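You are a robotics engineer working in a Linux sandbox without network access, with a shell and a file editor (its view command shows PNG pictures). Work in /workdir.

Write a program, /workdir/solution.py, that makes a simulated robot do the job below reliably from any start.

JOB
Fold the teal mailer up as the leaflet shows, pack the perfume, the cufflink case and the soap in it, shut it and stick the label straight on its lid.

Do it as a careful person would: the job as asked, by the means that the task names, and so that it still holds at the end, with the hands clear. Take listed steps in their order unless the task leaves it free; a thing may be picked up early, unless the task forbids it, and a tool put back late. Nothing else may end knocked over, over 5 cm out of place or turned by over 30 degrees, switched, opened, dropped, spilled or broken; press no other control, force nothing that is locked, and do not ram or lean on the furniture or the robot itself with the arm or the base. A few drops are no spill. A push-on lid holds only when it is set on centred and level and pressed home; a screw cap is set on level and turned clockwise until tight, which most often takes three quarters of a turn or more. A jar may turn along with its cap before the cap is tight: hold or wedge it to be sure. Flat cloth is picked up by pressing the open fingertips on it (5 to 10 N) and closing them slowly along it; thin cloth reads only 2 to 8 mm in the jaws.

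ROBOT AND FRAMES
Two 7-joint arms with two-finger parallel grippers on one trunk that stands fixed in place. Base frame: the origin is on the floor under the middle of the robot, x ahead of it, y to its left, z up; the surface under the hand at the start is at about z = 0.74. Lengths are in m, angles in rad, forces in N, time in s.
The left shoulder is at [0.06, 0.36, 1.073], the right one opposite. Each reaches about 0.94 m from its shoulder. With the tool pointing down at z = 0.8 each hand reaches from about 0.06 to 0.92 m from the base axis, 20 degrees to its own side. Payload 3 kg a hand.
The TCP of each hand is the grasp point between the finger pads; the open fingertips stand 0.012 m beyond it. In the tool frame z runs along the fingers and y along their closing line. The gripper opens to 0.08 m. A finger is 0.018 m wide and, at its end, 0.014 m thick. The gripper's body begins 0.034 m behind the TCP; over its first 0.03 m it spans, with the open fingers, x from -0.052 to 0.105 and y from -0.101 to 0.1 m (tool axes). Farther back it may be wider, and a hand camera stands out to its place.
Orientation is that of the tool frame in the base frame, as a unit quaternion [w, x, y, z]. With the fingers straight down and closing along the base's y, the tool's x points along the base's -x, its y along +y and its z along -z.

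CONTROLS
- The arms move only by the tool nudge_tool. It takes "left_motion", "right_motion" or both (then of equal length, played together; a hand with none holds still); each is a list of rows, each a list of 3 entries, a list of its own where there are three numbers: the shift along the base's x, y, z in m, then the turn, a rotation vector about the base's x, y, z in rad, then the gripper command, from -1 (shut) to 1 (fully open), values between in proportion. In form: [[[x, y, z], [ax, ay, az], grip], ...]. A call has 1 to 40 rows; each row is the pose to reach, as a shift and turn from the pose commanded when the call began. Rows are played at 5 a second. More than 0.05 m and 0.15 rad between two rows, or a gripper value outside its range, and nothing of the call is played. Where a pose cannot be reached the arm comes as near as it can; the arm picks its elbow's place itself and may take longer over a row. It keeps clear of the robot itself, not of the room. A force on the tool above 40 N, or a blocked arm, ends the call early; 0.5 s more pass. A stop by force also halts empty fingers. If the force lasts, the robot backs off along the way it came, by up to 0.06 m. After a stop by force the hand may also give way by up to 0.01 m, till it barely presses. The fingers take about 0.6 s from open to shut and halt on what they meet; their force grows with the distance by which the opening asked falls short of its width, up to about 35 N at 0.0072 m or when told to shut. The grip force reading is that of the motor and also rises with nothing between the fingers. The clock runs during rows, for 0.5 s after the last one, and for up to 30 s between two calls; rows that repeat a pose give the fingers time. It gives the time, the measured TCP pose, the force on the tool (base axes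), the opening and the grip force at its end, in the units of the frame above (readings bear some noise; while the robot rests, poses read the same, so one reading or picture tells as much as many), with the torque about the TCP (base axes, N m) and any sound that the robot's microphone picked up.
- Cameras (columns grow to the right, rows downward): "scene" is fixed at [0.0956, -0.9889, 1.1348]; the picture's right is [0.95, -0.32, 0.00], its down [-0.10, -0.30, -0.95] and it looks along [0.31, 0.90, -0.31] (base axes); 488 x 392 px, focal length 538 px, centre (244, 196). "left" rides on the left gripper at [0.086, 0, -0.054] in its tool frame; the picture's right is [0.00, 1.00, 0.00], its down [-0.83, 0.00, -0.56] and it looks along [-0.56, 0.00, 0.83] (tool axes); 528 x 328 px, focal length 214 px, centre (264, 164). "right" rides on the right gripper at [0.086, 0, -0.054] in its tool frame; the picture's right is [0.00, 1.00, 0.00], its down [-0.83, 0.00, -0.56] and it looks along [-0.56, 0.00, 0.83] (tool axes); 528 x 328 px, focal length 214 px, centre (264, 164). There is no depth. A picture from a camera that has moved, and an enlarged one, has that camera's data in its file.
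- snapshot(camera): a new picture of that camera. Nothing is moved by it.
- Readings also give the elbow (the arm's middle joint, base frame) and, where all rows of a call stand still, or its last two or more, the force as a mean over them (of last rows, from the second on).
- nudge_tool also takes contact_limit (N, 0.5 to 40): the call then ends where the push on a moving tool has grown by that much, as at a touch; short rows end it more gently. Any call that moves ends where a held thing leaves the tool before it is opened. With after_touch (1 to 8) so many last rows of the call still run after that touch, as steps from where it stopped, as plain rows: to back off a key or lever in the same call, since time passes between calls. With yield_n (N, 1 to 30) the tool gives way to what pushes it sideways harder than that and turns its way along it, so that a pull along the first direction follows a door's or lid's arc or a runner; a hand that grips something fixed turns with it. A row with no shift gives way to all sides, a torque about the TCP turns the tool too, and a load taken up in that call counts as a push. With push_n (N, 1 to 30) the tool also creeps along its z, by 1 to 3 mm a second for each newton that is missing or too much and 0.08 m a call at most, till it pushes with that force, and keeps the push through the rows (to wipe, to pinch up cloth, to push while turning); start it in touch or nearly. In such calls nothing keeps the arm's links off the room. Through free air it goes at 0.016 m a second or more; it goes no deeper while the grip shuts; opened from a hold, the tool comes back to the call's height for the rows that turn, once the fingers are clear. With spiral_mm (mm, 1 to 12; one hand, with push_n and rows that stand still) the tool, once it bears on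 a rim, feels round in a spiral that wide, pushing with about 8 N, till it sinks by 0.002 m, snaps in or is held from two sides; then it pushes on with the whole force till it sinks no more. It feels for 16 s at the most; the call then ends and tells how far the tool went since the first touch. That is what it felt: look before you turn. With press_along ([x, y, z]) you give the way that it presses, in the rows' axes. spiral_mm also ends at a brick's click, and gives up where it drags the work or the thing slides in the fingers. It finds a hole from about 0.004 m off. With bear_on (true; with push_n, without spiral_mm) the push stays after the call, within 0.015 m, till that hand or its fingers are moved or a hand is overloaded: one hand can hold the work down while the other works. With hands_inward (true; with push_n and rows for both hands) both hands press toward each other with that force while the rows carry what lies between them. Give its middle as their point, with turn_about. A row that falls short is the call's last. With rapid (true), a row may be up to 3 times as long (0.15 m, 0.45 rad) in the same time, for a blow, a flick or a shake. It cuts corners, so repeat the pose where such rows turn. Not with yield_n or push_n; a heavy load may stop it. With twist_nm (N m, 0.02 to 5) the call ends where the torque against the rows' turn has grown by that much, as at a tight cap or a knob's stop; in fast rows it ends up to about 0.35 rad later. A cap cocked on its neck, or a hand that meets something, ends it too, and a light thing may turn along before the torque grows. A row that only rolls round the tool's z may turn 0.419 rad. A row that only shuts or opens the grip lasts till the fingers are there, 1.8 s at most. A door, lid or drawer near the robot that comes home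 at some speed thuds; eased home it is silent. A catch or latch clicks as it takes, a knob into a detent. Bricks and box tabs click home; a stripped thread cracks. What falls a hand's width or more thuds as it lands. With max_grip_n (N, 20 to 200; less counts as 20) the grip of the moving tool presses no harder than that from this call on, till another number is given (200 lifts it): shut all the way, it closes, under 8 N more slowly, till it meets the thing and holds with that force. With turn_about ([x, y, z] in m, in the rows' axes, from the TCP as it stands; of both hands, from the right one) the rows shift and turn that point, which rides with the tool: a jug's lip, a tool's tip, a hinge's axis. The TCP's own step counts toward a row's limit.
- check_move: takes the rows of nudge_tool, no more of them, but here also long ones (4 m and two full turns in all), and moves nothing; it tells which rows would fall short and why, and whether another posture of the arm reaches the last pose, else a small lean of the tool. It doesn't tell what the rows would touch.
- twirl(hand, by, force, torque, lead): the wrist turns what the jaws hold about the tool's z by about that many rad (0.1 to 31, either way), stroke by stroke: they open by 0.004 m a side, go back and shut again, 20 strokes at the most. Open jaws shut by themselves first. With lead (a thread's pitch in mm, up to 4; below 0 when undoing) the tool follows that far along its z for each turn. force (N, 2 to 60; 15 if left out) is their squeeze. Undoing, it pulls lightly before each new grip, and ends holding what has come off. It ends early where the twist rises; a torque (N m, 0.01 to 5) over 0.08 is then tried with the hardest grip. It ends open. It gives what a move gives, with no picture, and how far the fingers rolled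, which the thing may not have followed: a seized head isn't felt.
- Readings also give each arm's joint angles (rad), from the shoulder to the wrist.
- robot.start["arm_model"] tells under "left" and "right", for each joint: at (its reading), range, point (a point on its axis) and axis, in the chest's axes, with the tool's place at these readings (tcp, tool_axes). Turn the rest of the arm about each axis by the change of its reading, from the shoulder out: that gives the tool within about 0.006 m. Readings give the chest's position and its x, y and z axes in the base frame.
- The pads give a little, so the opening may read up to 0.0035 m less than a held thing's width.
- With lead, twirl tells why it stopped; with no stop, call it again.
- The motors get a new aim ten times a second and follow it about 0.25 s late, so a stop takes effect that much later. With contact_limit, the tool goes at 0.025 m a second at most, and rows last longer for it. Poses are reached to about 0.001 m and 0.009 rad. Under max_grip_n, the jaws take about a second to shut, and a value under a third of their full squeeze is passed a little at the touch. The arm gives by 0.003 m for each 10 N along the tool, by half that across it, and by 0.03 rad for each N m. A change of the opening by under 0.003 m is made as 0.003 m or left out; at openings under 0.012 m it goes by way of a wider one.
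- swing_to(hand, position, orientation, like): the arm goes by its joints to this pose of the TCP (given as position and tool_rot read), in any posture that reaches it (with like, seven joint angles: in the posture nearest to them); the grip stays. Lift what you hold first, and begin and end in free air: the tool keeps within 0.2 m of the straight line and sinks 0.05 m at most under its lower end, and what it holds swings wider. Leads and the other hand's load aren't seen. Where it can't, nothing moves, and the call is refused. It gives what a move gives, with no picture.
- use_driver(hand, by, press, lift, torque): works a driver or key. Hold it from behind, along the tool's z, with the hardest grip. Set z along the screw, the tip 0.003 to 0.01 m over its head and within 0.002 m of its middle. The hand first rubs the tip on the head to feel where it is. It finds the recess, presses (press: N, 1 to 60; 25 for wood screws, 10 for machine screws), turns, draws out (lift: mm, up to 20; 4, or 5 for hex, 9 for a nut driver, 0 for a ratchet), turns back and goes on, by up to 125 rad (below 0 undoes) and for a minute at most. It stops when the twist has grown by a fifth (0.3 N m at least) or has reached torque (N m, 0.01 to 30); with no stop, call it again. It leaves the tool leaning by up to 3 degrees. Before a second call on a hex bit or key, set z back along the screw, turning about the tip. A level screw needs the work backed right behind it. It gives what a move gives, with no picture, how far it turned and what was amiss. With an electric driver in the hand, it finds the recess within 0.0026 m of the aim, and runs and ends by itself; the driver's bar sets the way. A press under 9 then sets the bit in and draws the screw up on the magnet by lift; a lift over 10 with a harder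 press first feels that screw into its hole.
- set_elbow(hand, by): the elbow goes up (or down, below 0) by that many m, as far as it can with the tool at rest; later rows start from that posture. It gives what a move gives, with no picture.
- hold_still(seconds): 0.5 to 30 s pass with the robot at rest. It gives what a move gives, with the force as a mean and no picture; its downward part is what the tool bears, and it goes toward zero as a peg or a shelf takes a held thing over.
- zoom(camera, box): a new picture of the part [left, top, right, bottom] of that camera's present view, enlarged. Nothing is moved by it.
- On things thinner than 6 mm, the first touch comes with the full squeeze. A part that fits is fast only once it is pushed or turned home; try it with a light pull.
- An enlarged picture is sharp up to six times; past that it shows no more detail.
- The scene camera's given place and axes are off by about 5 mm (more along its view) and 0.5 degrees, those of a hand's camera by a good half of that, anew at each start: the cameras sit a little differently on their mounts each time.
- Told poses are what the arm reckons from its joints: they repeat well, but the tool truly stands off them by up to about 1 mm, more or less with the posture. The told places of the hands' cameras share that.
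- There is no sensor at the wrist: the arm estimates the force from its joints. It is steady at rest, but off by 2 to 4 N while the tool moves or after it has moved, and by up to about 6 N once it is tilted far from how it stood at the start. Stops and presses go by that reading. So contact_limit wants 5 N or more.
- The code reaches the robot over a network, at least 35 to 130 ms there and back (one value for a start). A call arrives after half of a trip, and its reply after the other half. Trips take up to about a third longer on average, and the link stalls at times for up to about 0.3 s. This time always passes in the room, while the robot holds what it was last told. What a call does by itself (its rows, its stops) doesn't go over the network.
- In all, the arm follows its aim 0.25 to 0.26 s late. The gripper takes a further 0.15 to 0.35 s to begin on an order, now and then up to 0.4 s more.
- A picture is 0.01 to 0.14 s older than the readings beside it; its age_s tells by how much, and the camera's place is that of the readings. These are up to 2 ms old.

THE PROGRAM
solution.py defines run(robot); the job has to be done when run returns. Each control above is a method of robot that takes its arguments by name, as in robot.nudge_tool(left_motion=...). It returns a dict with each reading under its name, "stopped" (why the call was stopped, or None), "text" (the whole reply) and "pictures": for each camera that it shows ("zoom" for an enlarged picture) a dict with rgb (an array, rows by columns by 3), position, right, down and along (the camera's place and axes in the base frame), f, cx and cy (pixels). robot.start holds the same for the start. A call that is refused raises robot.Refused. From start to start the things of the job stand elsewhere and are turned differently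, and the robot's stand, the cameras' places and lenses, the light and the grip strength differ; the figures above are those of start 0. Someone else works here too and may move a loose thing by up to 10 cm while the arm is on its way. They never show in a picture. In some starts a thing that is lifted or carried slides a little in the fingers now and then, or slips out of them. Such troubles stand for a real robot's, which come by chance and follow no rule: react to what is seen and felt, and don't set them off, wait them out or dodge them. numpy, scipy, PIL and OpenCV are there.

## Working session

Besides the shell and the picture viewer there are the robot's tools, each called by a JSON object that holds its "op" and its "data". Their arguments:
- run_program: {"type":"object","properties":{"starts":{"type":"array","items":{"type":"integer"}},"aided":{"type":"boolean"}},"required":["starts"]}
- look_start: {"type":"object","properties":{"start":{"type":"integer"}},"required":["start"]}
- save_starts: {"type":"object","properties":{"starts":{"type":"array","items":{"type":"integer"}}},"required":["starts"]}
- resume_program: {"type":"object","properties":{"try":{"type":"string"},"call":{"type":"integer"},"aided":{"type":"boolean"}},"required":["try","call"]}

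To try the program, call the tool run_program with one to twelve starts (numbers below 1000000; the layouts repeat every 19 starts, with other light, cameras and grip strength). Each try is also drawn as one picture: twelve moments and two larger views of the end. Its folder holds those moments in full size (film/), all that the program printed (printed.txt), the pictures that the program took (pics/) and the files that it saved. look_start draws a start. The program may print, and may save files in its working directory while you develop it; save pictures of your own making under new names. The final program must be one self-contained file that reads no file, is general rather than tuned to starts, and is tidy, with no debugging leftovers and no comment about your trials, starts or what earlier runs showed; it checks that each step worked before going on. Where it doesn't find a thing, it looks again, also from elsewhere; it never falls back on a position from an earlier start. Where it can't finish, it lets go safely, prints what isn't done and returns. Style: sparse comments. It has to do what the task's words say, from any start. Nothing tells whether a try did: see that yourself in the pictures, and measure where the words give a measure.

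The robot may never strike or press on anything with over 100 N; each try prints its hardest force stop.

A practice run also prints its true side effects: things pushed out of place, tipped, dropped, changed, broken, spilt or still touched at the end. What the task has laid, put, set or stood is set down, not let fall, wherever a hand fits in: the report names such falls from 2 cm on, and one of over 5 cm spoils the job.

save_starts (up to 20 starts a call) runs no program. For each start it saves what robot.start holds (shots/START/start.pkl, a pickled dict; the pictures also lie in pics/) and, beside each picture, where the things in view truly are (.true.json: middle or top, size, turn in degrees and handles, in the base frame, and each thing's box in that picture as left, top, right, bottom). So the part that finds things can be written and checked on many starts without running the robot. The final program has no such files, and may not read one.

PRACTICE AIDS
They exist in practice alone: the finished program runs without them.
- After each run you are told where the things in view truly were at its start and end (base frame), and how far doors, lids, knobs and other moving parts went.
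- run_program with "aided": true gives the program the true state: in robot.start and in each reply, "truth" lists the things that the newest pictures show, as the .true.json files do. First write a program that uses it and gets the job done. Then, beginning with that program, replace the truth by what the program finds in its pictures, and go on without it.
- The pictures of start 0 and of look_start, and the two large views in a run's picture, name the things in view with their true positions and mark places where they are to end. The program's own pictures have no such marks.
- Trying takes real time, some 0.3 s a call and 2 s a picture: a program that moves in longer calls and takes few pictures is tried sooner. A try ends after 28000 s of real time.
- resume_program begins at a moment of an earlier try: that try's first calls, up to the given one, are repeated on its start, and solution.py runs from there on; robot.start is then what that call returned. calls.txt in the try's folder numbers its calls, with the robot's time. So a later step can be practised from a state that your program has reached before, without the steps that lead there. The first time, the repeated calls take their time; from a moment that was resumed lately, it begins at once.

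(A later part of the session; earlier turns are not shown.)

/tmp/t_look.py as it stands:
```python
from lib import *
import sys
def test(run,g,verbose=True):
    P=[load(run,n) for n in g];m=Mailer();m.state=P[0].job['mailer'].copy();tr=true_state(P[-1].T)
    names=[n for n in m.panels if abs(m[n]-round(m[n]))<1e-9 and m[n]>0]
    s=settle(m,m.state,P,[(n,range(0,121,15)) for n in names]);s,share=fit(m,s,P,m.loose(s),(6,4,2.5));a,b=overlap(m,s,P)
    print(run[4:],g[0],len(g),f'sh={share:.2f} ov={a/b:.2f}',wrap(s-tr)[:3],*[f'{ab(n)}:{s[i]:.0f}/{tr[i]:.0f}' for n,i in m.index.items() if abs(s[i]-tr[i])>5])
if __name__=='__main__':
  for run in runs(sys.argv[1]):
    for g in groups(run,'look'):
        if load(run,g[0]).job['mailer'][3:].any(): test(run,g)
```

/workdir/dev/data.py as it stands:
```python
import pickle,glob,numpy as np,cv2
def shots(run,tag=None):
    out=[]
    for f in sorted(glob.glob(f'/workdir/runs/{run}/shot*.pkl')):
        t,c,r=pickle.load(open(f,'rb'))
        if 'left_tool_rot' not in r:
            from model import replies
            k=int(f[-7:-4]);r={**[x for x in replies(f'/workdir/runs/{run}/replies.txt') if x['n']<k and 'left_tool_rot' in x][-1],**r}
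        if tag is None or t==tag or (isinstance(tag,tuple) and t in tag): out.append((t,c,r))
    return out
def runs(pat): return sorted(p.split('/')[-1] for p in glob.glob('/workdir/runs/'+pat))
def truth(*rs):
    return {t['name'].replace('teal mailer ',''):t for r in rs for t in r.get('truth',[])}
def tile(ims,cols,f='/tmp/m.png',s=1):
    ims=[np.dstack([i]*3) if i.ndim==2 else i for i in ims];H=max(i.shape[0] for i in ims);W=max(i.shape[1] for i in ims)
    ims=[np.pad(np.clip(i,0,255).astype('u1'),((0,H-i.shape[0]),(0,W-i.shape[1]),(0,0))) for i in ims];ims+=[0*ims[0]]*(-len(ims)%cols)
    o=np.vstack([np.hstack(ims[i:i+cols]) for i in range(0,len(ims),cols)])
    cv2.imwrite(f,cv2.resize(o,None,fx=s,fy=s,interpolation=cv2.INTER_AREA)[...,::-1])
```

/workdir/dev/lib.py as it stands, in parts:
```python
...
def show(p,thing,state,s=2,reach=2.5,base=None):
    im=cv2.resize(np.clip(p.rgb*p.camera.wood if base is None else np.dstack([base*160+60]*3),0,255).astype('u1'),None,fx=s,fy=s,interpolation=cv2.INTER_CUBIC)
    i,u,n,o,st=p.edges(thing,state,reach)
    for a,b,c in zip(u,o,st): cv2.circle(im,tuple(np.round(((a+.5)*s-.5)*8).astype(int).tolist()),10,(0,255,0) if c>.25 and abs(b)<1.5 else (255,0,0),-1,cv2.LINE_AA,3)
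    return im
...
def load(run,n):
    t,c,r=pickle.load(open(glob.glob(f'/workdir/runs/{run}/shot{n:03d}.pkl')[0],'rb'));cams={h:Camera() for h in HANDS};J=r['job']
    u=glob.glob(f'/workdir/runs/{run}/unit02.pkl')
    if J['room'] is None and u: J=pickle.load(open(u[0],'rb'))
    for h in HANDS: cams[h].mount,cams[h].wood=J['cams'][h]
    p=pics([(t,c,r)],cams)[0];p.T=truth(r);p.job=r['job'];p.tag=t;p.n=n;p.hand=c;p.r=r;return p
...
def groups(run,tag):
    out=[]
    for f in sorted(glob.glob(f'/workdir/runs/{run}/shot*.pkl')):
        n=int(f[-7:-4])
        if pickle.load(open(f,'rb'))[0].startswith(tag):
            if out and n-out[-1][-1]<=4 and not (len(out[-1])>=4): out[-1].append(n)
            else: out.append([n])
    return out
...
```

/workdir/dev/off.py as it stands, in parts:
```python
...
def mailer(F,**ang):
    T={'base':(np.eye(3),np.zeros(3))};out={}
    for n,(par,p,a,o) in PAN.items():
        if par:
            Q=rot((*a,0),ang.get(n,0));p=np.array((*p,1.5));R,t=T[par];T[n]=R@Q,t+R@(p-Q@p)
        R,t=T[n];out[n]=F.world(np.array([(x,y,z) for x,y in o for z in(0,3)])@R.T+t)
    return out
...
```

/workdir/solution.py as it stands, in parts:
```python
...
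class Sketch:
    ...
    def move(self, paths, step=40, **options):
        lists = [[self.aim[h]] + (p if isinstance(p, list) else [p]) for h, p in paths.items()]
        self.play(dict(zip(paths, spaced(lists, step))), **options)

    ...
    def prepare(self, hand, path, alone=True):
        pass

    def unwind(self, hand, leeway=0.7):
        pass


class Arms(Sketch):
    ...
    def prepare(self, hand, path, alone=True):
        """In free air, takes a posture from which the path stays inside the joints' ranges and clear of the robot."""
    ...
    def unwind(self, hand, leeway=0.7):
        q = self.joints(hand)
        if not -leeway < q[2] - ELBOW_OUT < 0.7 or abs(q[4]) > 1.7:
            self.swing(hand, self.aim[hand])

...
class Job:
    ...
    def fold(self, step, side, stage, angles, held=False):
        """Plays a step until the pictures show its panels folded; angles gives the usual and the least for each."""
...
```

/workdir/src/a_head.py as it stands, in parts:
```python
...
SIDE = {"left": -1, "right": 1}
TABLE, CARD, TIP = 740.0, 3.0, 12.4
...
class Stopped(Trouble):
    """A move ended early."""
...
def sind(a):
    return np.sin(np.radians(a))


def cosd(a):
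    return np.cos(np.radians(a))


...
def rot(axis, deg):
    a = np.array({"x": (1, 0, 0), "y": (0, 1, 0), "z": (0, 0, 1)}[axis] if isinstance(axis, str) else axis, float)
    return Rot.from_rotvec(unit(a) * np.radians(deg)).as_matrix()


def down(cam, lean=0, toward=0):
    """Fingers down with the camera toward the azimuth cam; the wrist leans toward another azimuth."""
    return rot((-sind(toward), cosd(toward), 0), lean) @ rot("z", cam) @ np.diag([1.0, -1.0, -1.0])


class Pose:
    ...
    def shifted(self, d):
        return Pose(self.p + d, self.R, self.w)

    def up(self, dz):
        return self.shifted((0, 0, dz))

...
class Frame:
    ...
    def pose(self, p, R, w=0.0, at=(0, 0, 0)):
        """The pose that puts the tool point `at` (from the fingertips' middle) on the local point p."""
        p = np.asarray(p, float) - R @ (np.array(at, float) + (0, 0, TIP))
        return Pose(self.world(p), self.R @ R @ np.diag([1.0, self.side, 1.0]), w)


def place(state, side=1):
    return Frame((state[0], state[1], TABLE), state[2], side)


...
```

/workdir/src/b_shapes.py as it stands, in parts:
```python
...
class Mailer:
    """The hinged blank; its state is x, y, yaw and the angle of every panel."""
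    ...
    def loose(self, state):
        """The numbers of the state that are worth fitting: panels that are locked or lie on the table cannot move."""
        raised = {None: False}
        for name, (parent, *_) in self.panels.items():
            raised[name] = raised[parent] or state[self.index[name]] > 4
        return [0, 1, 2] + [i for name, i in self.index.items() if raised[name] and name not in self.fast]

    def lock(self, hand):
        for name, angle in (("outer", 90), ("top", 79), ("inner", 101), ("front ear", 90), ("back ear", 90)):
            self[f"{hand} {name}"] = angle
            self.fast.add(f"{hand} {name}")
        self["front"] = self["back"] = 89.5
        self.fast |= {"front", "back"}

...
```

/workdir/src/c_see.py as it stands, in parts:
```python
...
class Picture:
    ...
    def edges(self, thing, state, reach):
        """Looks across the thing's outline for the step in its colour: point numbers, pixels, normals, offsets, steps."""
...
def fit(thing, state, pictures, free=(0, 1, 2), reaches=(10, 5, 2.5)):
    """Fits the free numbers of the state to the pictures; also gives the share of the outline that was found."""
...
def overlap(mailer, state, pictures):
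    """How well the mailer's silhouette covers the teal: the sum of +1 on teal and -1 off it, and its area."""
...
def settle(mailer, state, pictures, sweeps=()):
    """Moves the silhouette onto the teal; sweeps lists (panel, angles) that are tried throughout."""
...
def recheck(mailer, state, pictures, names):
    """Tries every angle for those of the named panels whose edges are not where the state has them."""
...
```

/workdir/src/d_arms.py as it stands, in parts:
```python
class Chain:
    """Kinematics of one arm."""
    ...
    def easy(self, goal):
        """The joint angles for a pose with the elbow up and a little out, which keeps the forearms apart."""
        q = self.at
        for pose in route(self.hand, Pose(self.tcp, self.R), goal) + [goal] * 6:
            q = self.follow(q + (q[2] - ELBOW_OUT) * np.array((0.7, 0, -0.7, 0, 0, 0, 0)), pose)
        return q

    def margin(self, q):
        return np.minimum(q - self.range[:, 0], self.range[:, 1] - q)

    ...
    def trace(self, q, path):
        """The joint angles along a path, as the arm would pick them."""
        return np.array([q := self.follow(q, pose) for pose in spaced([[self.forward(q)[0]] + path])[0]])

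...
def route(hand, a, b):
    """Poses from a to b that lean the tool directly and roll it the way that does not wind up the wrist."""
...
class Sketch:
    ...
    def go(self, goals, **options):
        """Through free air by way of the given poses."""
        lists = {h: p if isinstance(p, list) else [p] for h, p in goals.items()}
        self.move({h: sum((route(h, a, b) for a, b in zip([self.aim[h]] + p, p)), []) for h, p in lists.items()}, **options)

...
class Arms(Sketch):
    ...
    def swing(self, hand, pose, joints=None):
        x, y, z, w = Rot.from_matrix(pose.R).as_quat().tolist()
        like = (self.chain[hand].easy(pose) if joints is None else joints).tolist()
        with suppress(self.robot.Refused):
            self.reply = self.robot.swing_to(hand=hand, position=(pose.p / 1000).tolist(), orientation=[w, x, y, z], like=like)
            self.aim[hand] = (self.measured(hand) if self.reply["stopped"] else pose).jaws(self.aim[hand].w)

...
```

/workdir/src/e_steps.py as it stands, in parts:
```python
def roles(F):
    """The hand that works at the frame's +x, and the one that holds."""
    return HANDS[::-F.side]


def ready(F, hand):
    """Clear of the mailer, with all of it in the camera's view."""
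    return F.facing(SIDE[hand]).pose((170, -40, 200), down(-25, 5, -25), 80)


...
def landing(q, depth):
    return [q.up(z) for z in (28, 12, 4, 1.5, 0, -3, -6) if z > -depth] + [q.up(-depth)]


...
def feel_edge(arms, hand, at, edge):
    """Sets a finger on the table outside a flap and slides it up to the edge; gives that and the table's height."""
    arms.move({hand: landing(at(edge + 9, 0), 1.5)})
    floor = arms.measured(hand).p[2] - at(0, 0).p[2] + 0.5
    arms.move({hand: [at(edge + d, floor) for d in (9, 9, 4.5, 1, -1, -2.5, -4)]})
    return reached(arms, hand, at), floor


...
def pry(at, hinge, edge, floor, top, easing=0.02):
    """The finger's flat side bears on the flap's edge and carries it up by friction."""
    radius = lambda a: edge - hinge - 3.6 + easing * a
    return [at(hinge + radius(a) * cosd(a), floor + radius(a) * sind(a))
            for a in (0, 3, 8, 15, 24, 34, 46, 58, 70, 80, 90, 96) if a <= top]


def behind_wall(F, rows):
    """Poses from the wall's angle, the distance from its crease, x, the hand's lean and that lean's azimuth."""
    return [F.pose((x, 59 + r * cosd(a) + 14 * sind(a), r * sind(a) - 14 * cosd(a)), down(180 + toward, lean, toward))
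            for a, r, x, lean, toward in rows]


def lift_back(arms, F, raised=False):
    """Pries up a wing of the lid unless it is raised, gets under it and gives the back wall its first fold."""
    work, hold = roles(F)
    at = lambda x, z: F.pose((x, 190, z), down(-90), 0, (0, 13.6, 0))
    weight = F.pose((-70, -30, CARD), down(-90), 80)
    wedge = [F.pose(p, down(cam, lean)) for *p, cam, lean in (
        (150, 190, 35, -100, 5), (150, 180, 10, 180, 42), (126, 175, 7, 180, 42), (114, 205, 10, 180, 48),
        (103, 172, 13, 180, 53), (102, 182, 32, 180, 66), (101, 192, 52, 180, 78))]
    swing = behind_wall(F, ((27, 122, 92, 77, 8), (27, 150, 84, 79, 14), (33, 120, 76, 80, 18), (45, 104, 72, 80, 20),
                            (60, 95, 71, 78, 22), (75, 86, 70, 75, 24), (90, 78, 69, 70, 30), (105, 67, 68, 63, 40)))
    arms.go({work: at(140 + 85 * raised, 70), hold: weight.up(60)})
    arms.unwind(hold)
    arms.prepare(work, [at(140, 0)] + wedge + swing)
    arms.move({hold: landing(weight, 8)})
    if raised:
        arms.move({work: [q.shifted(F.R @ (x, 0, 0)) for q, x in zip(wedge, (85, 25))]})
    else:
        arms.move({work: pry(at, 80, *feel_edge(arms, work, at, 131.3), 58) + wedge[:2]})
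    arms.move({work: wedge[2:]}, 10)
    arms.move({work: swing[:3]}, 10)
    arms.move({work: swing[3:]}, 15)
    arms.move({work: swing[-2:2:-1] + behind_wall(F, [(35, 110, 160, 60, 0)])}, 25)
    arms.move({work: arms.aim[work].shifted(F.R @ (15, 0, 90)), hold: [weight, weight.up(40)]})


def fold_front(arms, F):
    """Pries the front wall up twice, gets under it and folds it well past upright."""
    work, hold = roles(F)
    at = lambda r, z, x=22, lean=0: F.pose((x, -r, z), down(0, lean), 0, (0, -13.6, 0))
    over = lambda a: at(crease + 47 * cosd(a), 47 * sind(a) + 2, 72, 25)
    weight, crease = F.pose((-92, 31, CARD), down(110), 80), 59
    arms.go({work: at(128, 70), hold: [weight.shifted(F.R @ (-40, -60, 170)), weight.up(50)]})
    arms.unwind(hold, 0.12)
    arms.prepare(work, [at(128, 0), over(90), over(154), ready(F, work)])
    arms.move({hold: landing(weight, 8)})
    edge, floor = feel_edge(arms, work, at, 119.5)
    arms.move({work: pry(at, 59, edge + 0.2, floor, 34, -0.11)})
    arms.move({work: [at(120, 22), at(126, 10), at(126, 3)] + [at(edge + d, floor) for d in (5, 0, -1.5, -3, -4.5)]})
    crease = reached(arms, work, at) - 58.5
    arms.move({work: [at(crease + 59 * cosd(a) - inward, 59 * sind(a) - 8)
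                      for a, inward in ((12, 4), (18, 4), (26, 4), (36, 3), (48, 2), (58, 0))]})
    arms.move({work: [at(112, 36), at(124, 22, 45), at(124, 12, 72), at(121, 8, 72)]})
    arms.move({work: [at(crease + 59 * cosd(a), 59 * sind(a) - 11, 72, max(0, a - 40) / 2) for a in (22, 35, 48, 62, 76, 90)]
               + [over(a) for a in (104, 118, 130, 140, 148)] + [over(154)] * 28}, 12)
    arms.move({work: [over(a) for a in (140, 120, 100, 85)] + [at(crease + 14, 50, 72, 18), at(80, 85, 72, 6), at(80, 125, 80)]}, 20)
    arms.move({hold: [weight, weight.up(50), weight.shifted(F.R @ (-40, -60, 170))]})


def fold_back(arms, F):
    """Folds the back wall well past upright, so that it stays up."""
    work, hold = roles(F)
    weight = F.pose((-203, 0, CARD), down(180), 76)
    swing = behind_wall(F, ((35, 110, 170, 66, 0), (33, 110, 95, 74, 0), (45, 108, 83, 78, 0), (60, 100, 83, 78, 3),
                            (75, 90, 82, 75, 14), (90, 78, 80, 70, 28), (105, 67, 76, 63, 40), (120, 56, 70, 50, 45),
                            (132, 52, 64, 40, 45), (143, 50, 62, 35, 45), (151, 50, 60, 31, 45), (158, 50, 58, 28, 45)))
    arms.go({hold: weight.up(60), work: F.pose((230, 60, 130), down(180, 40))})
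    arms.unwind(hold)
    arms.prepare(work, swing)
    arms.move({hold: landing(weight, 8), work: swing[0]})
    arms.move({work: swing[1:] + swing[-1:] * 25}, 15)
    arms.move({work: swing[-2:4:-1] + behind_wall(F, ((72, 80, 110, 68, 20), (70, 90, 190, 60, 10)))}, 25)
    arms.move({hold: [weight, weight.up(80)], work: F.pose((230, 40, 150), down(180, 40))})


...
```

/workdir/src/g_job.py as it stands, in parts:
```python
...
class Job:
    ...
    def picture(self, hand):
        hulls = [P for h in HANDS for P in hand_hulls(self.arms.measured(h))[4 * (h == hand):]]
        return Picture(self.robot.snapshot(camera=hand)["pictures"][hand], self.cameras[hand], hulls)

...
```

```bash
cd /workdir && cat > /tmp/a.py <<'E'
from lib import *
S=pickle.load(open('/workdir/shots/12/start.pkl','rb'))
np.set_printoptions(precision=2)
print(Chain(S,'right').range.T)
for h,spots in (('right',((505,20),(445,130),(550,120),(465,-10),(510,-5))),('left',((445,-35),(510,0),(525,40),(495,60)))):
  ch=Chain(S,h)
  for sp in spots:
    F=place((*sp,-90),SIDE[h]);r=ready(F,h);q0=ch.easy(r)
    for tw,via in ((0,0),(-15,0),(-15,1)):
        sw=[F.pose((88+46*cosd(a),62-46*sind(a),37),down(tw,46,tw),0,(-8,13.6,0)) for a in (-48,0,40,74)]
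        g=sw[0].shifted(F.R@(28,0,65))
        v=[F.pose((190,50,150),down(0,35,25))]*via
        path=sum((route(h,a,b) for a,b in zip([r]+v,v+[g])),[])
        Q=ch.trace(q0,path);Q2=ch.trace(Q[-1],sw)
        print(h,sp,tw,via,'min j6',round(Q[:,5].min(),2),'end',Q[-1],'margin',round(np.delete(ch.margin(np.vstack([Q,Q2])),3,1).min(),2),'j6 swing',Q2[:,5].min().round(2),'j5',Q2[:,4].min().round(2),Q2[:,4].max().round(2))
E
./py /tmp/a.py
```

```text
[[-2.86 -1.73 -2.86  0.1  -2.86 -0.58 -3.65]
 [ 2.86  1.73  2.86  3.04  2.86  3.12  2.08]]
right (505, 20) 0 0 min j6 0.51 end [-0.22  0.56  0.48  2.08  1.01  0.66 -2.25] margin 0.99 j6 swing 0.43 j5 1.03 1.26
right (505, 20) -15 0 min j6 0.38 end [-0.23  0.52  0.54  2.16  1.31  0.46 -2.31] margin 0.87 j6 swing 0.3 j5 1.36 1.74
right (505, 20) -15 1 min j6 0.47 end [-0.2   0.51  0.51  2.16  1.33  0.47 -2.31] margin 0.89 j6 swing 0.32 j5 1.38 1.75
right (445, 130) 0 0 min j6 0.37 end [-0.06  0.54  0.57  2.15  1.22  0.48 -2.27] margin 0.83 j6 swing 0.25 j5 1.25 1.58
right (445, 130) -15 0 min j6 0.19 end [-0.16  0.57  0.75  2.17  1.59  0.23 -2.44] margin 0.59 j6 swing 0.16 j5 1.69 2.24
right (445, 130) -15 1 min j6 0.35 end [ 0.06  0.49  0.51  2.17  1.66  0.35 -2.43] margin 0.68 j6 swing 0.29 j5 1.74 2.19
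right (550, 120) 0 0 min j6 0.42 end [-0.34  0.87  0.81  1.87  0.48  0.44 -1.79] margin 0.69 j6 swing 0.16 j5 0.45 0.53
right (550, 120) -15 0 min j6 0.12 end [-0.41  0.9   0.92  2.    0.47  0.12 -1.63] margin 0.4 j6 swing -0.17 j5 0.44 0.47
right (550, 120) -15 1 min j6 0.19 end [-0.29  0.81  0.81  1.96  0.82  0.19 -1.88] margin 0.42 j6 swing -0.16 j5 0.8 0.88
right (465, -10) 0 0 min j6 0.52 end [-0.07  0.43  0.27  2.22  1.17  0.75 -2.39] margin 0.99 j6 swing 0.58 j5 1.21 1.46
right (465, -10) -15 0 min j6 0.41 end [-0.02  0.38  0.27  2.3   1.48  0.6  -2.43] margin 0.85 j6 swing 0.52 j5 1.55 1.87
right (465, -10) -15 1 min j6 0.58 end [-0.09  0.38  0.33  2.3   1.47  0.58 -2.43] margin 0.84 j6 swing 0.49 j5 1.54 1.87
right (510, -5) 0 0 min j6 0.53 end [-0.24  0.55  0.45  2.08  0.98  0.7  -2.26] margin 1.0 j6 swing 0.48 j5 1.0 1.23
right (510, -5) -15 0 min j6 0.41 end [-0.24  0.5   0.5   2.16  1.29  0.51 -2.31] margin 0.92 j6 swing 0.35 j5 1.33 1.68
right (510, -5) -15 1 min j6 0.51 end [-0.24  0.5   0.5   2.16  1.29  0.51 -2.31] margin 0.92 j6 swing 0.35 j5 1.33 1.68
left (445, -35) 0 0 min j6 0.47 end [ 0.05  0.41  0.25  2.25  1.28  0.7  -2.4 ] margin 0.96 j6 swing 0.55 j5 1.33 1.6
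left (445, -35) -15 0 min j6 0.35 end [ 0.1   0.36  0.26  2.31  1.6   0.56 -2.46] margin 0.81 j6 swing 0.5 j5 1.69 2.02
left (445, -35) -15 1 min j6 0.55 end [ 0.06  0.37  0.3   2.31  1.6   0.55 -2.46] margin 0.8 j6 swing 0.48 j5 1.68 2.02
left (510, 0) 0 0 min j6 0.53 end [-0.24  0.55  0.46  2.08  0.99  0.69 -2.25] margin 0.99 j6 swing 0.47 j5 1.0 1.23
left (510, 0) -15 0 min j6 0.4 end [-0.25  0.51  0.51  2.16  1.29  0.5  -2.3 ] margin 0.91 j6 swing 0.33 j5 1.33 1.69
left (510, 0) -15 1 min j6 0.5 end [-0.24  0.51  0.5   2.16  1.29  0.5  -2.31] margin 0.91 j6 swing 0.34 j5 1.34 1.69
left (525, 40) 0 0 min j6 0.57 end [-0.32  0.58  0.46  2.04  0.91  0.74 -2.24] margin 0.98 j6 swing 0.51 j5 0.92 1.12
left (525, 40) -15 0 min j6 0.45 end [-0.32  0.52  0.5   2.14  1.19  0.55 -2.28] margin 0.94 j6 swing 0.36 j5 1.23 1.54
left (525, 40) -15 1 min j6 0.54 end [-0.33  0.53  0.51  2.14  1.18  0.54 -2.28] margin 0.93 j6 swing 0.35 j5 1.22 1.53
left (495, 60) 0 0 min j6 0.57 end [-0.25  0.48  0.34  2.14  1.01  0.79 -2.35] margin 1.06 j6 swing 0.6 j5 1.04 1.26
left (495, 60) -15 0 min j6 0.47 end [-0.21  0.43  0.34  2.23  1.31  0.63 -2.38] margin 0.92 j6 swing 0.5 j5 1.36 1.66
left (495, 60) -15 1 min j6 0.61 end [-0.28  0.44  0.41  2.24  1.28  0.61 -2.37] margin 0.91 j6 swing 0.47 j5 1.34 1.64
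```

```bash
cd /workdir && ./ed <<'E'
@@ e_
37), down(-15, 46, -15), 0, (-8, 13.6 * end, 0))
                 for a in (-48, -24, 0, 20, 40, 58, 74)]
        arms.go({work: swing[0].shifted(F.R @ (28, 0, 65))})
=>
38), down(-13, 46, -13), 0, (-8, 13.6 * end, 0))
                 for a in (-48, -24, 0, 20, 40, 58, 73)]
        arms.go({work: F.pose((153, 110 * end, 100), down(0, 43, 10))})
@@ g_
    def confirm(self, thing, hand):
        state, share = fit(thing, thing.state, [self.picture(hand)])
        if share < 0.4 or np.abs(state - thing.state).max() > 6:
            raise Stopped("it is not where it was")
=>
    def confirm(self, thing, hand, least):
        """Checks that a thing is still in its place; each alarm lowers the share of its outline that has to show."""
        state, share = fit(thing, thing.state, [self.picture(hand)])
        if share < least * 0.8 ** self.alarms.count(thing) or np.abs(state - thing.state).max() > 6:
            self.alarms.append(thing)
            raise Stopped("something is not where it was")
@@ g_
        self.confirm(good, "left")
=>
        self.confirm(good, "left", 0.6)
@@ g_
        self.confirm(self.mailer, "right")
=>
        self.confirm(self.mailer, "right", 0.45)
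@@ g_
        self.pinching, self.carrying = None, False

    # Seeing
=>
        self.pinching, self.carrying, self.alarms = None, False, []

    # Seeing
E
cat > /tmp/a.py <<'E'
from lib import *
run='076_start10';print(groups(run,'look'))
E
./py /tmp/a.py; cat dev/t_look.py; ./fkq 12 7 13 1
```

```text
[[39, 40], [77, 78], [84, 85], [98, 99], [105, 106], [120, 121, 123, 126], [132, 134], [139, 140, 142, 145], [154, 155, 157, 160], [166, 168], [182, 184], [193, 195], [215, 216, 218, 221], [228, 230], [244, 246], [260, 263], [272, 274], [292, 293, 295, 298], [305, 307, 311, 312], [314, 317], [335, 336, 338, 341], [360, 361, 363, 366], [384, 385, 387, 390], [399, 400, 402, 405], [414, 415, 417, 420], [426, 428, 432, 433], [435, 438], [451, 452, 454, 457], [487, 488, 490, 493]]
from lib import *
import sys
E=[]
def test(run,g,verbose=True):
    P=[load(run,n) for n in g];m=Mailer();m.state=P[0].job['mailer'].copy();tr=true_state(P[-1].T)
    for h in HANDS:
        if tr[m.index[h+' top']]>70: m.lock(h)
    names=[n for n in m.panels if abs(m[n]-round(m[n]))<1e-9 and m[n]>0 and n not in m.fast]
    names=[n for n in names if not(n=='front' and m[n]==90)]
    s=settle(m,m.state,P,[(n,range(int(m[n]),-1,-15)) for n in names]);s,share=fit(m,s,P,m.loose(s),(6,4,2.5));s0=s;s=recheck(m,s,P,[n for n in names+['left wing'] if not n.endswith(('top','inner'))]);[print('  re',run[9:],g[0],ab(n),s0[i].round(),s[i],tr[i].round()) for n,i in m.index.items() if s[i]!=s0[i]];a,b=overlap(m,s,P);E.append([*wrap(s-tr)[:3],share,a/b])
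    bad=[f'{ab(n)}:{s[i]:.0f}/{tr[i]:.0f}' for n,i in m.index.items() if abs(s[i]-tr[i])>9 and TN.get(n) in P[-1].T and 'top' not in n]
    if bad or np.abs(E[-1][:3]).max()>2: print(run[9:],g[0],len(g),f'sh={share:.2f} ov={a/b:.2f}',wrap(s-tr)[:3],*bad)
if __name__=='__main__':
  for run in runs(sys.argv[1]):
    for g in groups(run,'look'):
        if load(run,g[0]).job['mailer'][3:].any(): test(run,g)
  np.set_printoptions(precision=2);print(len(E),'mean',np.mean(E,0),'sd',np.std(E,0),'min',np.min(E,0)[3:])
== 12 t=832 calls=305 swings=12 lift:440,5(2) front:545,0(29) back:480,0(1) left:510,0(1) right:520,50(2) finish:505,20(1) aside:500,-110(1)
 cuff>575,366 perf>715,406 440,5,-90 545,0,-90 480,0,-90 510,0,-90 520,50,-90 505,20,-90
 
== 7 t=870 calls=327 swings=11 lift:395,65(14) front:460,65(11) back:460,145(54) left:525,40(4) right:555,125(34) finish:530,85(23) aside:565,-45(40)
 cuff>629,490 perf>489,430 soap>409,490 397,78,-105 395,65,-90 460,82,-82 520,77,-90 460,145,-90 525,40,-90 555,125,-90 530,85,-90
 skirt+7 l own 22; shove+6 r room -3; shove+10 r room -12; shove+11 r room 3; 
== 13 t=827 calls=305 swings=13 lift:365,0(17) front:430,25(10) back:425,65(21) left:495,60(12) right:445,125(58) finish:500,85(111) aside:495,-55(15)
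 perf>421,438 cuff>561,418 soap>621,498 365,0,-90 418,25,-90 425,65,-90 495,60,-90 445,125,-90
 skirt+7 l j4 3; pick+8 l j4 8; shove+10 r room 5; shove+11 r room 6; 
== 1 t=838 calls=300 swings=16 lift:400,-20(3) front:460,-5(1) back:460,-5(1) left:460,-5(18) right:460,-5(20) finish:485,60(11) aside:500,-110(1)
 cuff>529,342 perf>429,362 soap>629,382 400,-20,-90 460,-5,-90 485,60,-90
 
```

```bash
cd /workdir && cat > /tmp/a.py <<'E'
from lib import *
run='076_start10';P=[load(run,n) for n in (244,246)];m=Mailer();m.lock('left');m.state=P[0].job['mailer'].copy()
names=['right back ear','right front ear'];ix=[m.index[n] for n in names];print(m.state[ix])
before=m.state.copy();before[ix]=0
for g in (m.state,before):
    s=settle(m,g,P,[(n,range(73,-1,-15)) for n in names]);print('settle',s[:3],s[ix],overlap(m,s,P))
    s=fit(m,s,P,m.loose(s),(6,4))[0];print('fit',s[ix]);s=recheck(m,s,P,names);print('re',s[ix])
def backing(s, panel):
    return [(int(((step > 0.25) & (np.abs(offset) < 2))[m.owner[i] + 3 == panel].sum()),int((m.owner[i] + 3 == panel).sum())) for i, _, _, offset, step in (p.edges(m, s, 2.5) for p in P)]
for a in (0,30,60,65,70,75,80):
    t=s.copy();t[ix[1]]=a;print(a,backing(t,ix[1]),round(overlap(m,t,P)[0]))
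t[ix[1]]=74;u=t.copy();u[ix[1]]=0
tile([show(p,m,x,1.5) for x in (t,u) for p in P],2)
E
./py /tmp/a.py; sed -n 92,191p src/b_shapes.py
```

```text
[73. 73.]
settle [514.5   3.2 -90. ] [73. 73.] (53922.30493116379, 57932.0)
fit [72.4 73. ]
re [72.4 73. ]
settle [514.5   3.2 -90. ] [73.  0.] (53922.30493116379, 57932.0)
fit [72.4 -0.9]
re [72.4 -0.9]
0 [(0, 0), (9, 17)] 54352
30 [(1, 9), (0, 8)] 54352
60 [(5, 10), (1, 5)] 54352
65 [(7, 10), (3, 4)] 54352
70 [(10, 10), (4, 4)] 54352
75 [(9, 9), (4, 4)] 54352
80 [(5, 9), (3, 4)] 54352
        return True


class Mailer:
    """The hinged blank; its state is x, y, yaw and the angle of every panel."""

    name, tint = "mailer", "teal"
    bleed = 1.8  # Pixels by which a background e times as bright eats into the card.

    def __init__(self):
        self.panels = blank_panels()
        self.index = {n: 3 + i for i, n in enumerate(self.panels)}
        self.borders = [border(p[3], 6) for p in self.panels.values()]
        self.sides = [border(p[3], 1000) for p in self.panels.values()]
        self.owner = np.tile(np.repeat(np.arange(len(self.panels)), [len(b[0]) for b in self.borders]), 2)
        self.state, self.fast = np.zeros(3 + len(self.panels)), {"left top", "right top", "tuck"}
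        beyond = np.vstack([P + 0.5 * out for P, out in self.borders])
        self.cut = np.tile(~np.any([self.within(i, beyond) for i in range(len(self.panels))], 0), 2)
        for i, (P, out) in enumerate(self.borders):
            P -= out * ~self.cut[self.owner == i][:len(P), None]

    def __getitem__(self, name):
        return self.state[self.index[name]]

    def __setitem__(self, name, angle):
        self.state[self.index[name]] = angle

    def frame(self, side=1):
        return place(self.state, side)

    def loose(self, state):
        """The numbers of the state that are worth fitting: panels that are locked or lie on the table cannot move."""
        raised = {None: False}
        for name, (parent, *_) in self.panels.items():
            raised[name] = raised[parent] or state[self.index[name]] > 4
        return [0, 1, 2] + [i for name, i in self.index.items() if raised[name] and name not in self.fast]

    def lock(self, hand):
        for name, angle in (("outer", 90), ("top", 79), ("inner", 101), ("front ear", 90), ("back ear", 90)):
            self[f"{hand} {name}"] = angle
            self.fast.add(f"{hand} {name}")
        self["front"] = self["back"] = 89.5
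        self.fast |= {"front", "back"}

    def blocks(self):
        """Once the box stands: blocks that cover it and its open lid."""
        lid = Block("lid", self.tint, (266, 36, 235), state=np.r_[self.frame().world((0, 58, 0))[:2], self.state[2]])
        return [Block("box", self.tint, (190, 124, 66), state=self.state)] + [lid] * int(self["lid"] < 60) if self["front"] > 60 else []

    def within(self, i, P):
        middle, out = self.sides[i]
        return (P @ out.T < (middle * out).sum(1)).all(1)

    def depth(self, p):
        """How far inside the flat blank's outline a point lies."""
        rim = np.vstack([P for P, _ in self.borders] * 2)[self.cut]
        inside = any(self.within(i, p[None])[0] for i in range(len(self.panels)))
        return np.linalg.norm(rim - p, axis=1).min() * (1 if inside else -1)

    def placements(self, state):
        F = place(state)
        T = {None: (F.R, F.o)}
        turns = Rot.from_rotvec([(*p[2], 0) for p in self.panels.values()] * np.radians(state[3:, None])).as_matrix()
        for (name, (parent, hinge, _, _)), Q in zip(self.panels.items(), turns):
            (R, t), p = T[parent], np.array((*hinge, CARD / 2))
            T[name] = R @ Q, t + R @ (p - Q @ p)
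        return list(T.values())[1:]

    def rim(self, state):
        T = self.placements(state)
        P = [(P + (0, 0, z)) @ R.T + t for z in (0, CARD) for (P, _), (R, t) in zip(self.borders, T)]
        return np.vstack(P), np.vstack([out @ R.T for (_, out), (R, _) in zip(self.borders, T)] * 2)

    def tangents(self, state):
        return np.vstack([np.cross(out, (0, 0, 1)) @ R.T for (_, out), (R, _) in zip(self.borders, self.placements(state))] * 2)

    def corners(self, state):
        return [np.array([(x, y, CARD / 2) for x, y in p[3]]) @ R.T + t
                for p, (R, t) in zip(self.panels.values(), self.placements(state))]

    def first_hit(self, T, eye, P):
        """How far behind each point the line of sight first meets card."""
        first = np.full(len(P), np.inf)
        for i, (R, t) in enumerate(T):
            e, d = (eye - t) @ R, (P - eye) @ R
            s = (CARD * (e[2] > 0) - e[2]) / (d[:, 2] + 1e-9)
            first = np.where((s > 0) & self.within(i, e + d * s[:, None]), np.minimum(first, s), first)
        return (first - 1) * np.linalg.norm(P - eye, axis=1)

    def shown(self, state, picture):
        """The rim points where teal ends: against the room, or at a brown cut edge."""
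        T, (P, out) = self.placements(state), self.rim(state)
        normal = np.array([R[:, 2] for R, _ in T])[self.owner] * np.repeat((-1, 1), len(P) // 2)[:, None]
        sight = unit(picture.position - P)
        along = np.cross(out, normal)
        aside = unit(np.cross(along, sight))
        aside *= np.sign((aside * out).sum(1))[:, None]
        brown = self.cut & ((sight * out).sum(1) > 0.55)
        alone = np.isinf([self.first_hit(T, picture.position, P + d * aside) for d in (1.5, 5)]).all(0)
        return ((sight * normal).sum(1) > 0.1) & (self.first_hit(T, picture.position, P) > -1.5) & (brown | alone)
```

View /tmp/m.png

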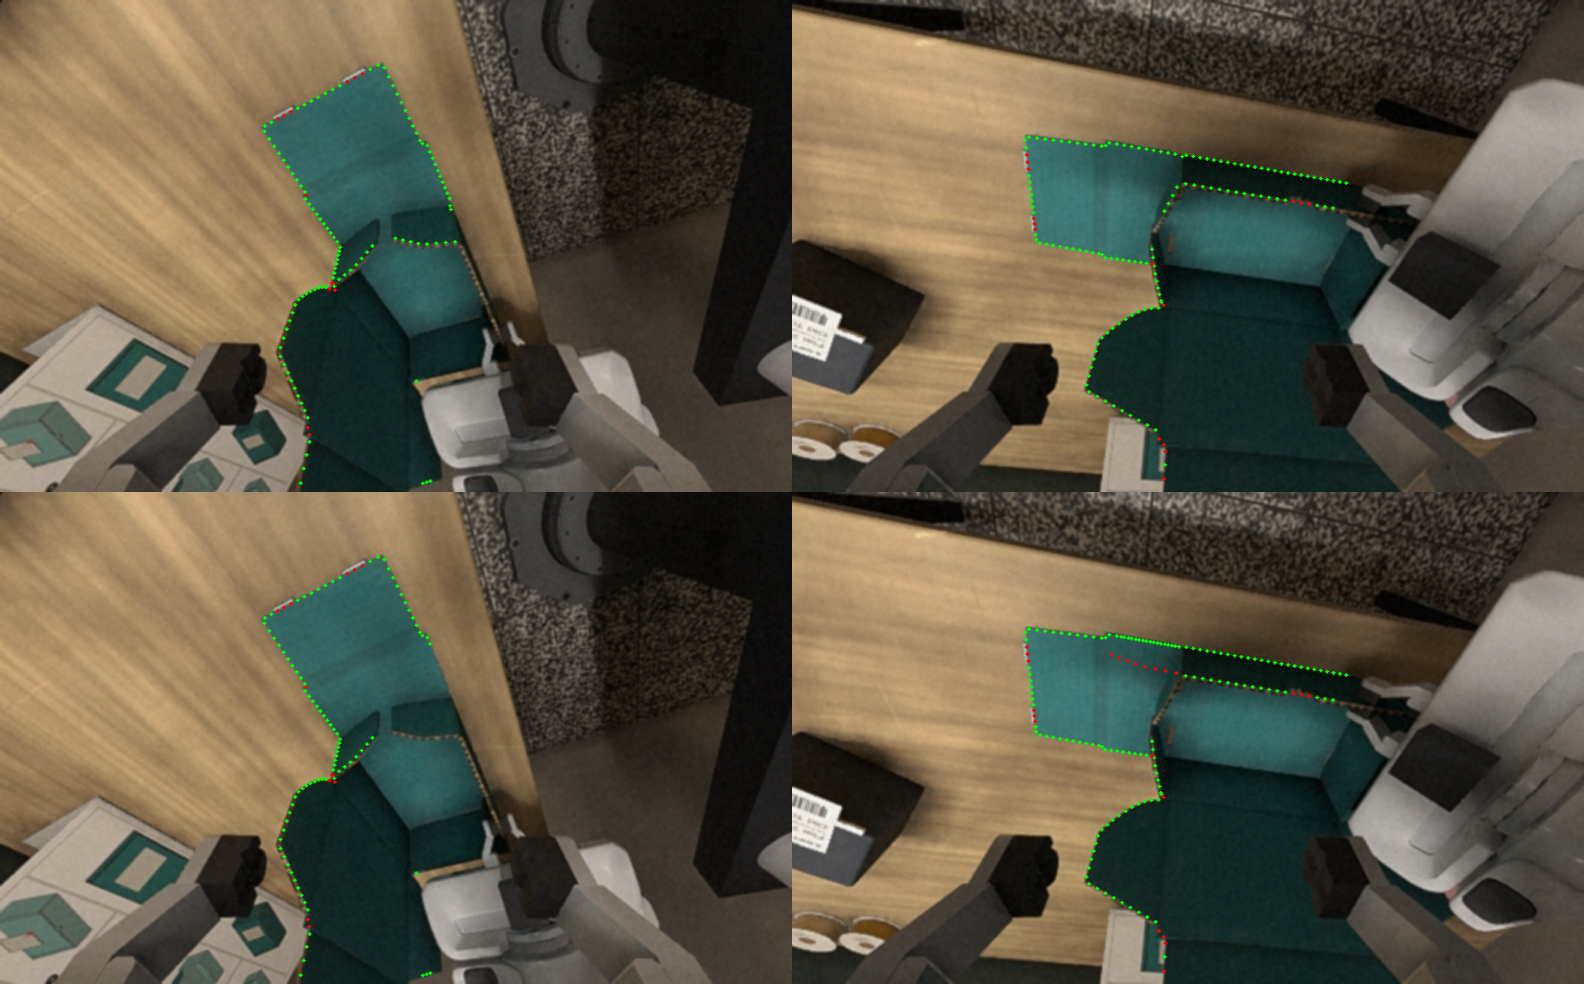

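```bash
cd /workdir && ./ed <<'E'
@@ c_
    def backing(s, panel):
        return sum(np.where((step > 0.25) & (np.abs(offset) < 2), 1, -1)[mailer.owner[i] + 3 == panel].sum()
=>
    def backing(s, panel, miss=-1):
        return sum(np.where((step > 0.25) & (np.abs(offset) < 2), 1, miss)[mailer.owner[i] + 3 == panel].sum()
@@ c_
        if backing(state, k) < 0:
=>
        if backing(state, k, -2) <= 0:
@@ c_
            state = best if backing(best, k) > 5 else state
=>
            state = best if backing(best, k) > max(backing(state, k), 0) + 5 else state
E
./build 5 076_start3 5
```

```text
runs/076_start3 call 60
```

{"op": "resume_program", "data": {"try": "076_start3", "call": 60, "aided": true}}

```text
start 3: the program ran to its end; ended at 254 s after 66 calls; force stops 0; side effects: none; picture: runs/077_start3/film.png
truly, at the start (base frame, m): teal mailer middle [0.467, -0.25, 0.741], turned -85.0 degrees; perfume middle [0.579, 0.01, 0.751], turned -45.0 degrees; teal mailer inside top [0.471, -0.25, 0.743], turned -85.0 degrees; cufflink case middle [0.489, 0.081, 0.75], turned 93.0 degrees; soap middle [0.517, 0.198, 0.749], turned -66.0 degrees; label middle [0.635, -0.427, 0.815], turned -89.0 degrees; teal mailer right front ear middle [0.39, -0.371, 0.741], turned to -0.0 degrees (shut 90.0, open 0.0); teal mailer right outer wall middle [0.478, -0.371, 0.741], turned to -0.0 degrees (shut 90.0, open 0.0); teal mailer right wall top middle [0.481, -0.405, 0.741], turned to 0.0 degrees (shut 90.0, open 0.0); teal mailer right inner wall middle [0.485, -0.438, 0.741], turned to 0.0 degrees (shut 90.0, open 0.0); teal mailer front wall middle [0.379, -0.258, 0.741], turned to 0.0 degrees (shut 90.0, open 0.0); teal mailer left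 inner wall middle [0.45, -0.062, 0.741], turned to 0.0 degrees (shut 90.0, open 0.0); teal mailer right back ear middle [0.566, -0.355, 0.741], turned to 0.0 degrees (shut 90.0, open 0.0); teal mailer back wall middle [0.557, -0.242, 0.741], turned to -0.0 degrees (shut 90.0, open 0.0); teal mailer left wall top middle [0.453, -0.095, 0.741], turned to 0.0 degrees (shut 90.0, open 0.0); teal mailer left back ear middle [0.545, -0.129, 0.741], turned to 0.0 degrees (shut 90.0, open 0.0)
truly, at the end (base frame, m): teal mailer middle [0.423, -0.012, 0.742], turned -92.0 degrees; perfume middle [0.718, 0.306, 0.751], turned 0.0 degrees; teal mailer inside top [0.427, -0.012, 0.743], turned -92.0 degrees; cufflink case middle [0.44, 0.366, 0.75], turned 90.0 degrees; soap middle [0.539, 0.346, 0.749], turned -90.0 degrees; label middle [0.635, -0.427, 0.815], turned -89.0 degrees; teal mailer right inner wall middle [0.417, -0.201, 0.742], turned to -0.0 degrees (shut 90.0, open 0.0); teal mailer right wall top middle [0.418, -0.168, 0.742], turned to 0.1 degrees (shut 90.0, open 0.0); teal mailer left wall top middle [0.428, 0.143, 0.742], turned to 0.1 degrees (shut 90.0, open 0.0); teal mailer left inner wall middle [0.429, 0.176, 0.742], turned to -0.0 degrees (shut 90.0, open 0.0); teal mailer left outer wall middle [0.427, 0.109, 0.742], turned to -0.0 degrees (shut 90.0, open 0.0); teal mailer left front ear middle [0.339, 0.104, 0.742], turned to 0.0 degrees (shut 90.0, open 0.0); teal mailer right outer wall middle [0.419, -0.134, 0.742], turned to -0.0 degrees (shut 90.0, open 0.0); teal mailer right front ear middle [0.331, -0.123, 0.742], turned to 0.0 degrees (shut 90.0, open 0.0); teal mailer right back ear middle [0.507, -0.129, 0.742], turned to 0.1 degrees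 (shut 90.0, open 0.0); teal mailer left back ear middle [0.515, 0.098, 0.742], turned to 0.0 degrees (shut 90.0, open 0.0)
truly, parts that move: teal mailer right front ear turns from 90 (shut) to 0 (open) degrees: -0 at the start, -0 to -0 on the way, 0 at the end; teal mailer right outer wall turns from 90 (shut) to 0 (open) degrees: -0 at the start, -0 to -0 on the way, -0 at the end; teal mailer right wall top turns from 90 (shut) to 0 (open) degrees: 0 at the start, 0 to 0.1 on the way, 0.1 at the end; teal mailer right inner wall turns from 90 (shut) to 0 (open) degrees: 0 at the start, 0 to 0 on the way, -0 at the end; teal mailer front wall turns from 90 (shut) to 0 (open) degrees: 0 at the start, 0 to 0 on the way, 0 at the end; teal mailer left inner wall turns from 90 (shut) to 0 (open) degrees: 0 at the start, 0 to 0 on the way, -0 at the end; teal mailer right back ear turns from 90 (shut) to 0 (open) degrees: 0 at the start, 0 to 0.1 on the way, 0.1 at the end; teal mailer back wall turns from 90 (shut) to 0 (open) degrees: -0 at the start, -0 to 0.5 on the way, -0 at the end
Not done: fold the mailer, pack it, shut it, label it (the mailer's back would not fold).
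5:lift t=254
```

```bash
cd /workdir; ./lg 077_start3 5 6 170
```

```text
#### unit 5 lift call 60
63 99s shove+10 rF=1,-5,6  mailer=433,-114,741,-83,0 
  >look 433,-116,-83 share=0.96 ov=0.94 err=0.2,-1.9,0.1
71 112s shove+10   mailer=421,-12,742,-91,0 
  >look 421,-14,-91 share=0.96 ov=0.94 err=-0.2,-2.2,0.2
79 128s feel_edge+2 lF=-4,0,7 rF=-3,-2,21  
81 135s lift_back+17 rF=-3,-4,22  LLW=22 
82 139s lift_back+18 rF=-0,-2,20  mailer=424,-13,742,-92,0 LLW=58 LID=3 
83 142s lift_back+19 rF=-1,-2,21  LLW=96 
85 147s lift_back+21 rF=-0,-2,20  LLW=48 
  >look 423,-15,-92 share=0.95 ov=0.94 err=-0.2,-2.0,0.1
94 172s lift_back+18 rF=-0,-6,21  LLW=70 LID=0 
95 175s lift_back+19 rF=0,-5,20  LLW=102 
97 181s lift_back+21 rF=0,-6,20  LLW=53 
  >look 423,-15,-92 share=0.96 ov=0.94 err=0.2,-2.5,-0.0
106 204s lift_back+18 rF=-1,-2,21  LLW=69 
107 206s lift_back+19 rF=-1,-3,22  LLW=102 
109 212s lift_back+21 rF=-1,-3,22  LLW=55 
  >look 423,-14,-92 share=0.96 ov=0.94 err=0.3,-2.4,-0.0
118 235s lift_back+18 rF=-2,-5,23  LLW=68 
119 238s lift_back+19 rF=-2,-4,23  LLW=102 
121 243s lift_back+21 rF=-2,-5,24  LLW=56 
  >look 423,-14,-92 share=0.95 ov=0.94 err=0.2,-2.3,-0.1
  !! Trouble the mailer's back would not fold
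```

```bash
cd /workdir && cp src/e_steps.py dev/old_steps_wedge.py
python3 - <<'E'
import re
s=open('/workdir/src/e_steps.py').read()
a=s.index('def lift_back');b=s.index('def fold_front')
new='''def lift_back(arms, F, back=0):
    """Pries up a wing of the lid, pinches it and gives the back wall its first fold by it; the wing is left flat."""
    work, hold = roles(F)
    at = lambda x, z: F.pose((x, 190, z), down(-90), 0, (0, 13.6, 0))
    grip = lambda a, b, r=32, w=0: F.pose(rot("x", a) @ (79.5 + r * cosd(b), 138, r * sind(b)) + (0, 59, 1.5),
                                          rot("x", a) @ down(-90, 90 - b), w)
    weight = F.pose((-70, -45, CARD), down(-90), 80)
    reach = [grip(back, 55 - back, r, w) for r, w in ((85, 64), (60, 64), (44, 60), (42, 40), (40, 20), (32, 20), (32, 0), (32, 0))]
    swing = [grip(a, b) for a, b in ((8, 55), (20, 50), (35, 40), (50, 28), (65, 15), (80, 0), (92, -15), (102, -15)) if a > back]
    leave = [grip(80, 0), grip(55, 8), grip(55, 8, 32, 36), grip(55, 10, 75, 36), grip(50, 35, 110, 36)]
    arms.go({work: at(140, 70 + 2 * back), hold: weight.up(60)})
    arms.unwind(hold)
    arms.prepare(work, reach + swing + leave)
    arms.move({hold: landing(weight, 8)})
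    if back < 6:
        arms.move({work: pry(at, 80, *feel_edge(arms, work, at, 131.3), 80) + [at(100, 58), at(125, 66)]})
    arms.move({work: reach}, 15)
    arms.move({work: swing + swing[-1:] * 6}, 15)
    arms.move({work: leave}, 25)
    arms.move({hold: [weight, weight.up(40)]})


'''
s=s[:a]+new+s[b:]
a=s.index('def behind_wall');b=s.index('def lift_back');bw=s[a:b];s=s[:a]+s[b:]
a=s.index('def fold_back');s=s[:a]+bw+s[a:]
open('/workdir/src/e_steps.py','w').write(s)
E
./ed <<'E'
@@ g_
        self.fold(self.lift, -1, "lift", {"back": (43, 33), "left wing": (22, 0)})
=>
        self.fold(lambda arms, F: lift_back(arms, F, max(0, self.mailer["back"])), -1, "lift", {"back": (43, 33), "left wing": (15, 0)})
@@ g_
    def lift(self, arms, F):
        lift_back(arms, F, self.mailer["left wing"] > 16 or self.mailer["back"] > 10)

=>
E
grep -n "^CARD\|CARD =" src/a_head.py; ./fkq 0 7 12 18; ./build 5 076_start3 5
```

```text
== 0 t=911 calls=326 swings=20 lift:330,-30(44) front:460,-5(1) back:375,-35(50) left:445,-35(32) right:500,-15(5) finish:445,-10(16) aside:495,-110(1)
 cuff>521,318 perf>421,338 soap>421,438 391,-169,-30 334,-85,-68 330,-30,-90 460,-5,-90 375,-35,-90 445,-35,-90 500,-15,-90 445,-10,-90
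 skirt+7 l own 14; fold_front l6/lobe 19; pinch_wall+3 l left wing 5; 
== 7 t=854 calls=316 swings=13 lift:405,65(12) front:460,65(11) back:460,145(54) left:525,40(4) right:555,125(34) finish:530,85(23) aside:565,-45(40)
 cuff>629,490 perf>489,430 soap>409,490 395,78,-105 405,65,-90 460,145,-90 525,40,-90 555,125,-90 530,85,-90
 skirt+7 l own 22; pinch_wall+3 l left wing 5; 
== 12 t=813 calls=292 swings=13 lift:440,5(2) front:545,0(29) back:480,0(1) left:510,0(1) right:520,50(2) finish:505,20(1) aside:500,-110(1)
 cuff>715,286 440,5,-90 545,0,-90 480,0,-90 510,0,-90 520,50,-90 505,20,-90
 pinch_wall+3 l left wing 5; 
== 18 t=819 calls=292 swings=16 lift:360,-35(21) front:460,-5(1) back:400,-35(28) left:470,-35(16) right:470,-35(20) finish:470,-35(8) aside:495,-110(1)
 perf>421,328 cuff>681,348 360,-35,-90 460,-5,-90 400,-35,-90 470,-35,-90
 visit+4 l j6 -38; pinch_wall+3 l left wing 5; 
runs/076_start3 call 60
```

```bash
cd /workdir && ./ed <<'E'
@@ e_
grip(55, 10, 75, 36), grip(50, 35, 110, 36)]
=>
grip(55, 10, 80, 36),
             F.pose((190, 70, 170), down(-20, 35, 15), 36)]
E
grep -n "CARD" src/a_head.py; ./fkq 18 8; ./build 5 076_start3 5
```

```text
13:TABLE, CARD, TIP = 740.0, 3.0, 12.4
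== 18 t=820 calls=292 swings=16 lift:360,-35(21) front:460,-5(1) back:400,-35(28) left:470,-35(16) right:470,-35(20) finish:470,-35(8) aside:495,-110(1)
 perf>421,328 cuff>681,348 360,-35,-90 460,-5,-90 400,-35,-90 470,-35,-90
 pinch_wall+3 l left wing 5; 
== 8 t=881 calls=321 swings=19 lift:320,-5(51) front:460,0(1) back:400,5(25) left:480,0(8) right:510,20(1) finish:485,115(35) aside:500,-110(1)
 soap>421,410 perf>521,390 cuff>621,450 308,-10,-98 320,-5,-90 460,0,-90 400,5,-90 480,0,-90 510,20,-90 485,115,-90
 fold_front l6/lobe 22; pinch_wall+3 l left wing 5; fold_ears+12 r j5 -42; 
runs/076_start3 call 60
```

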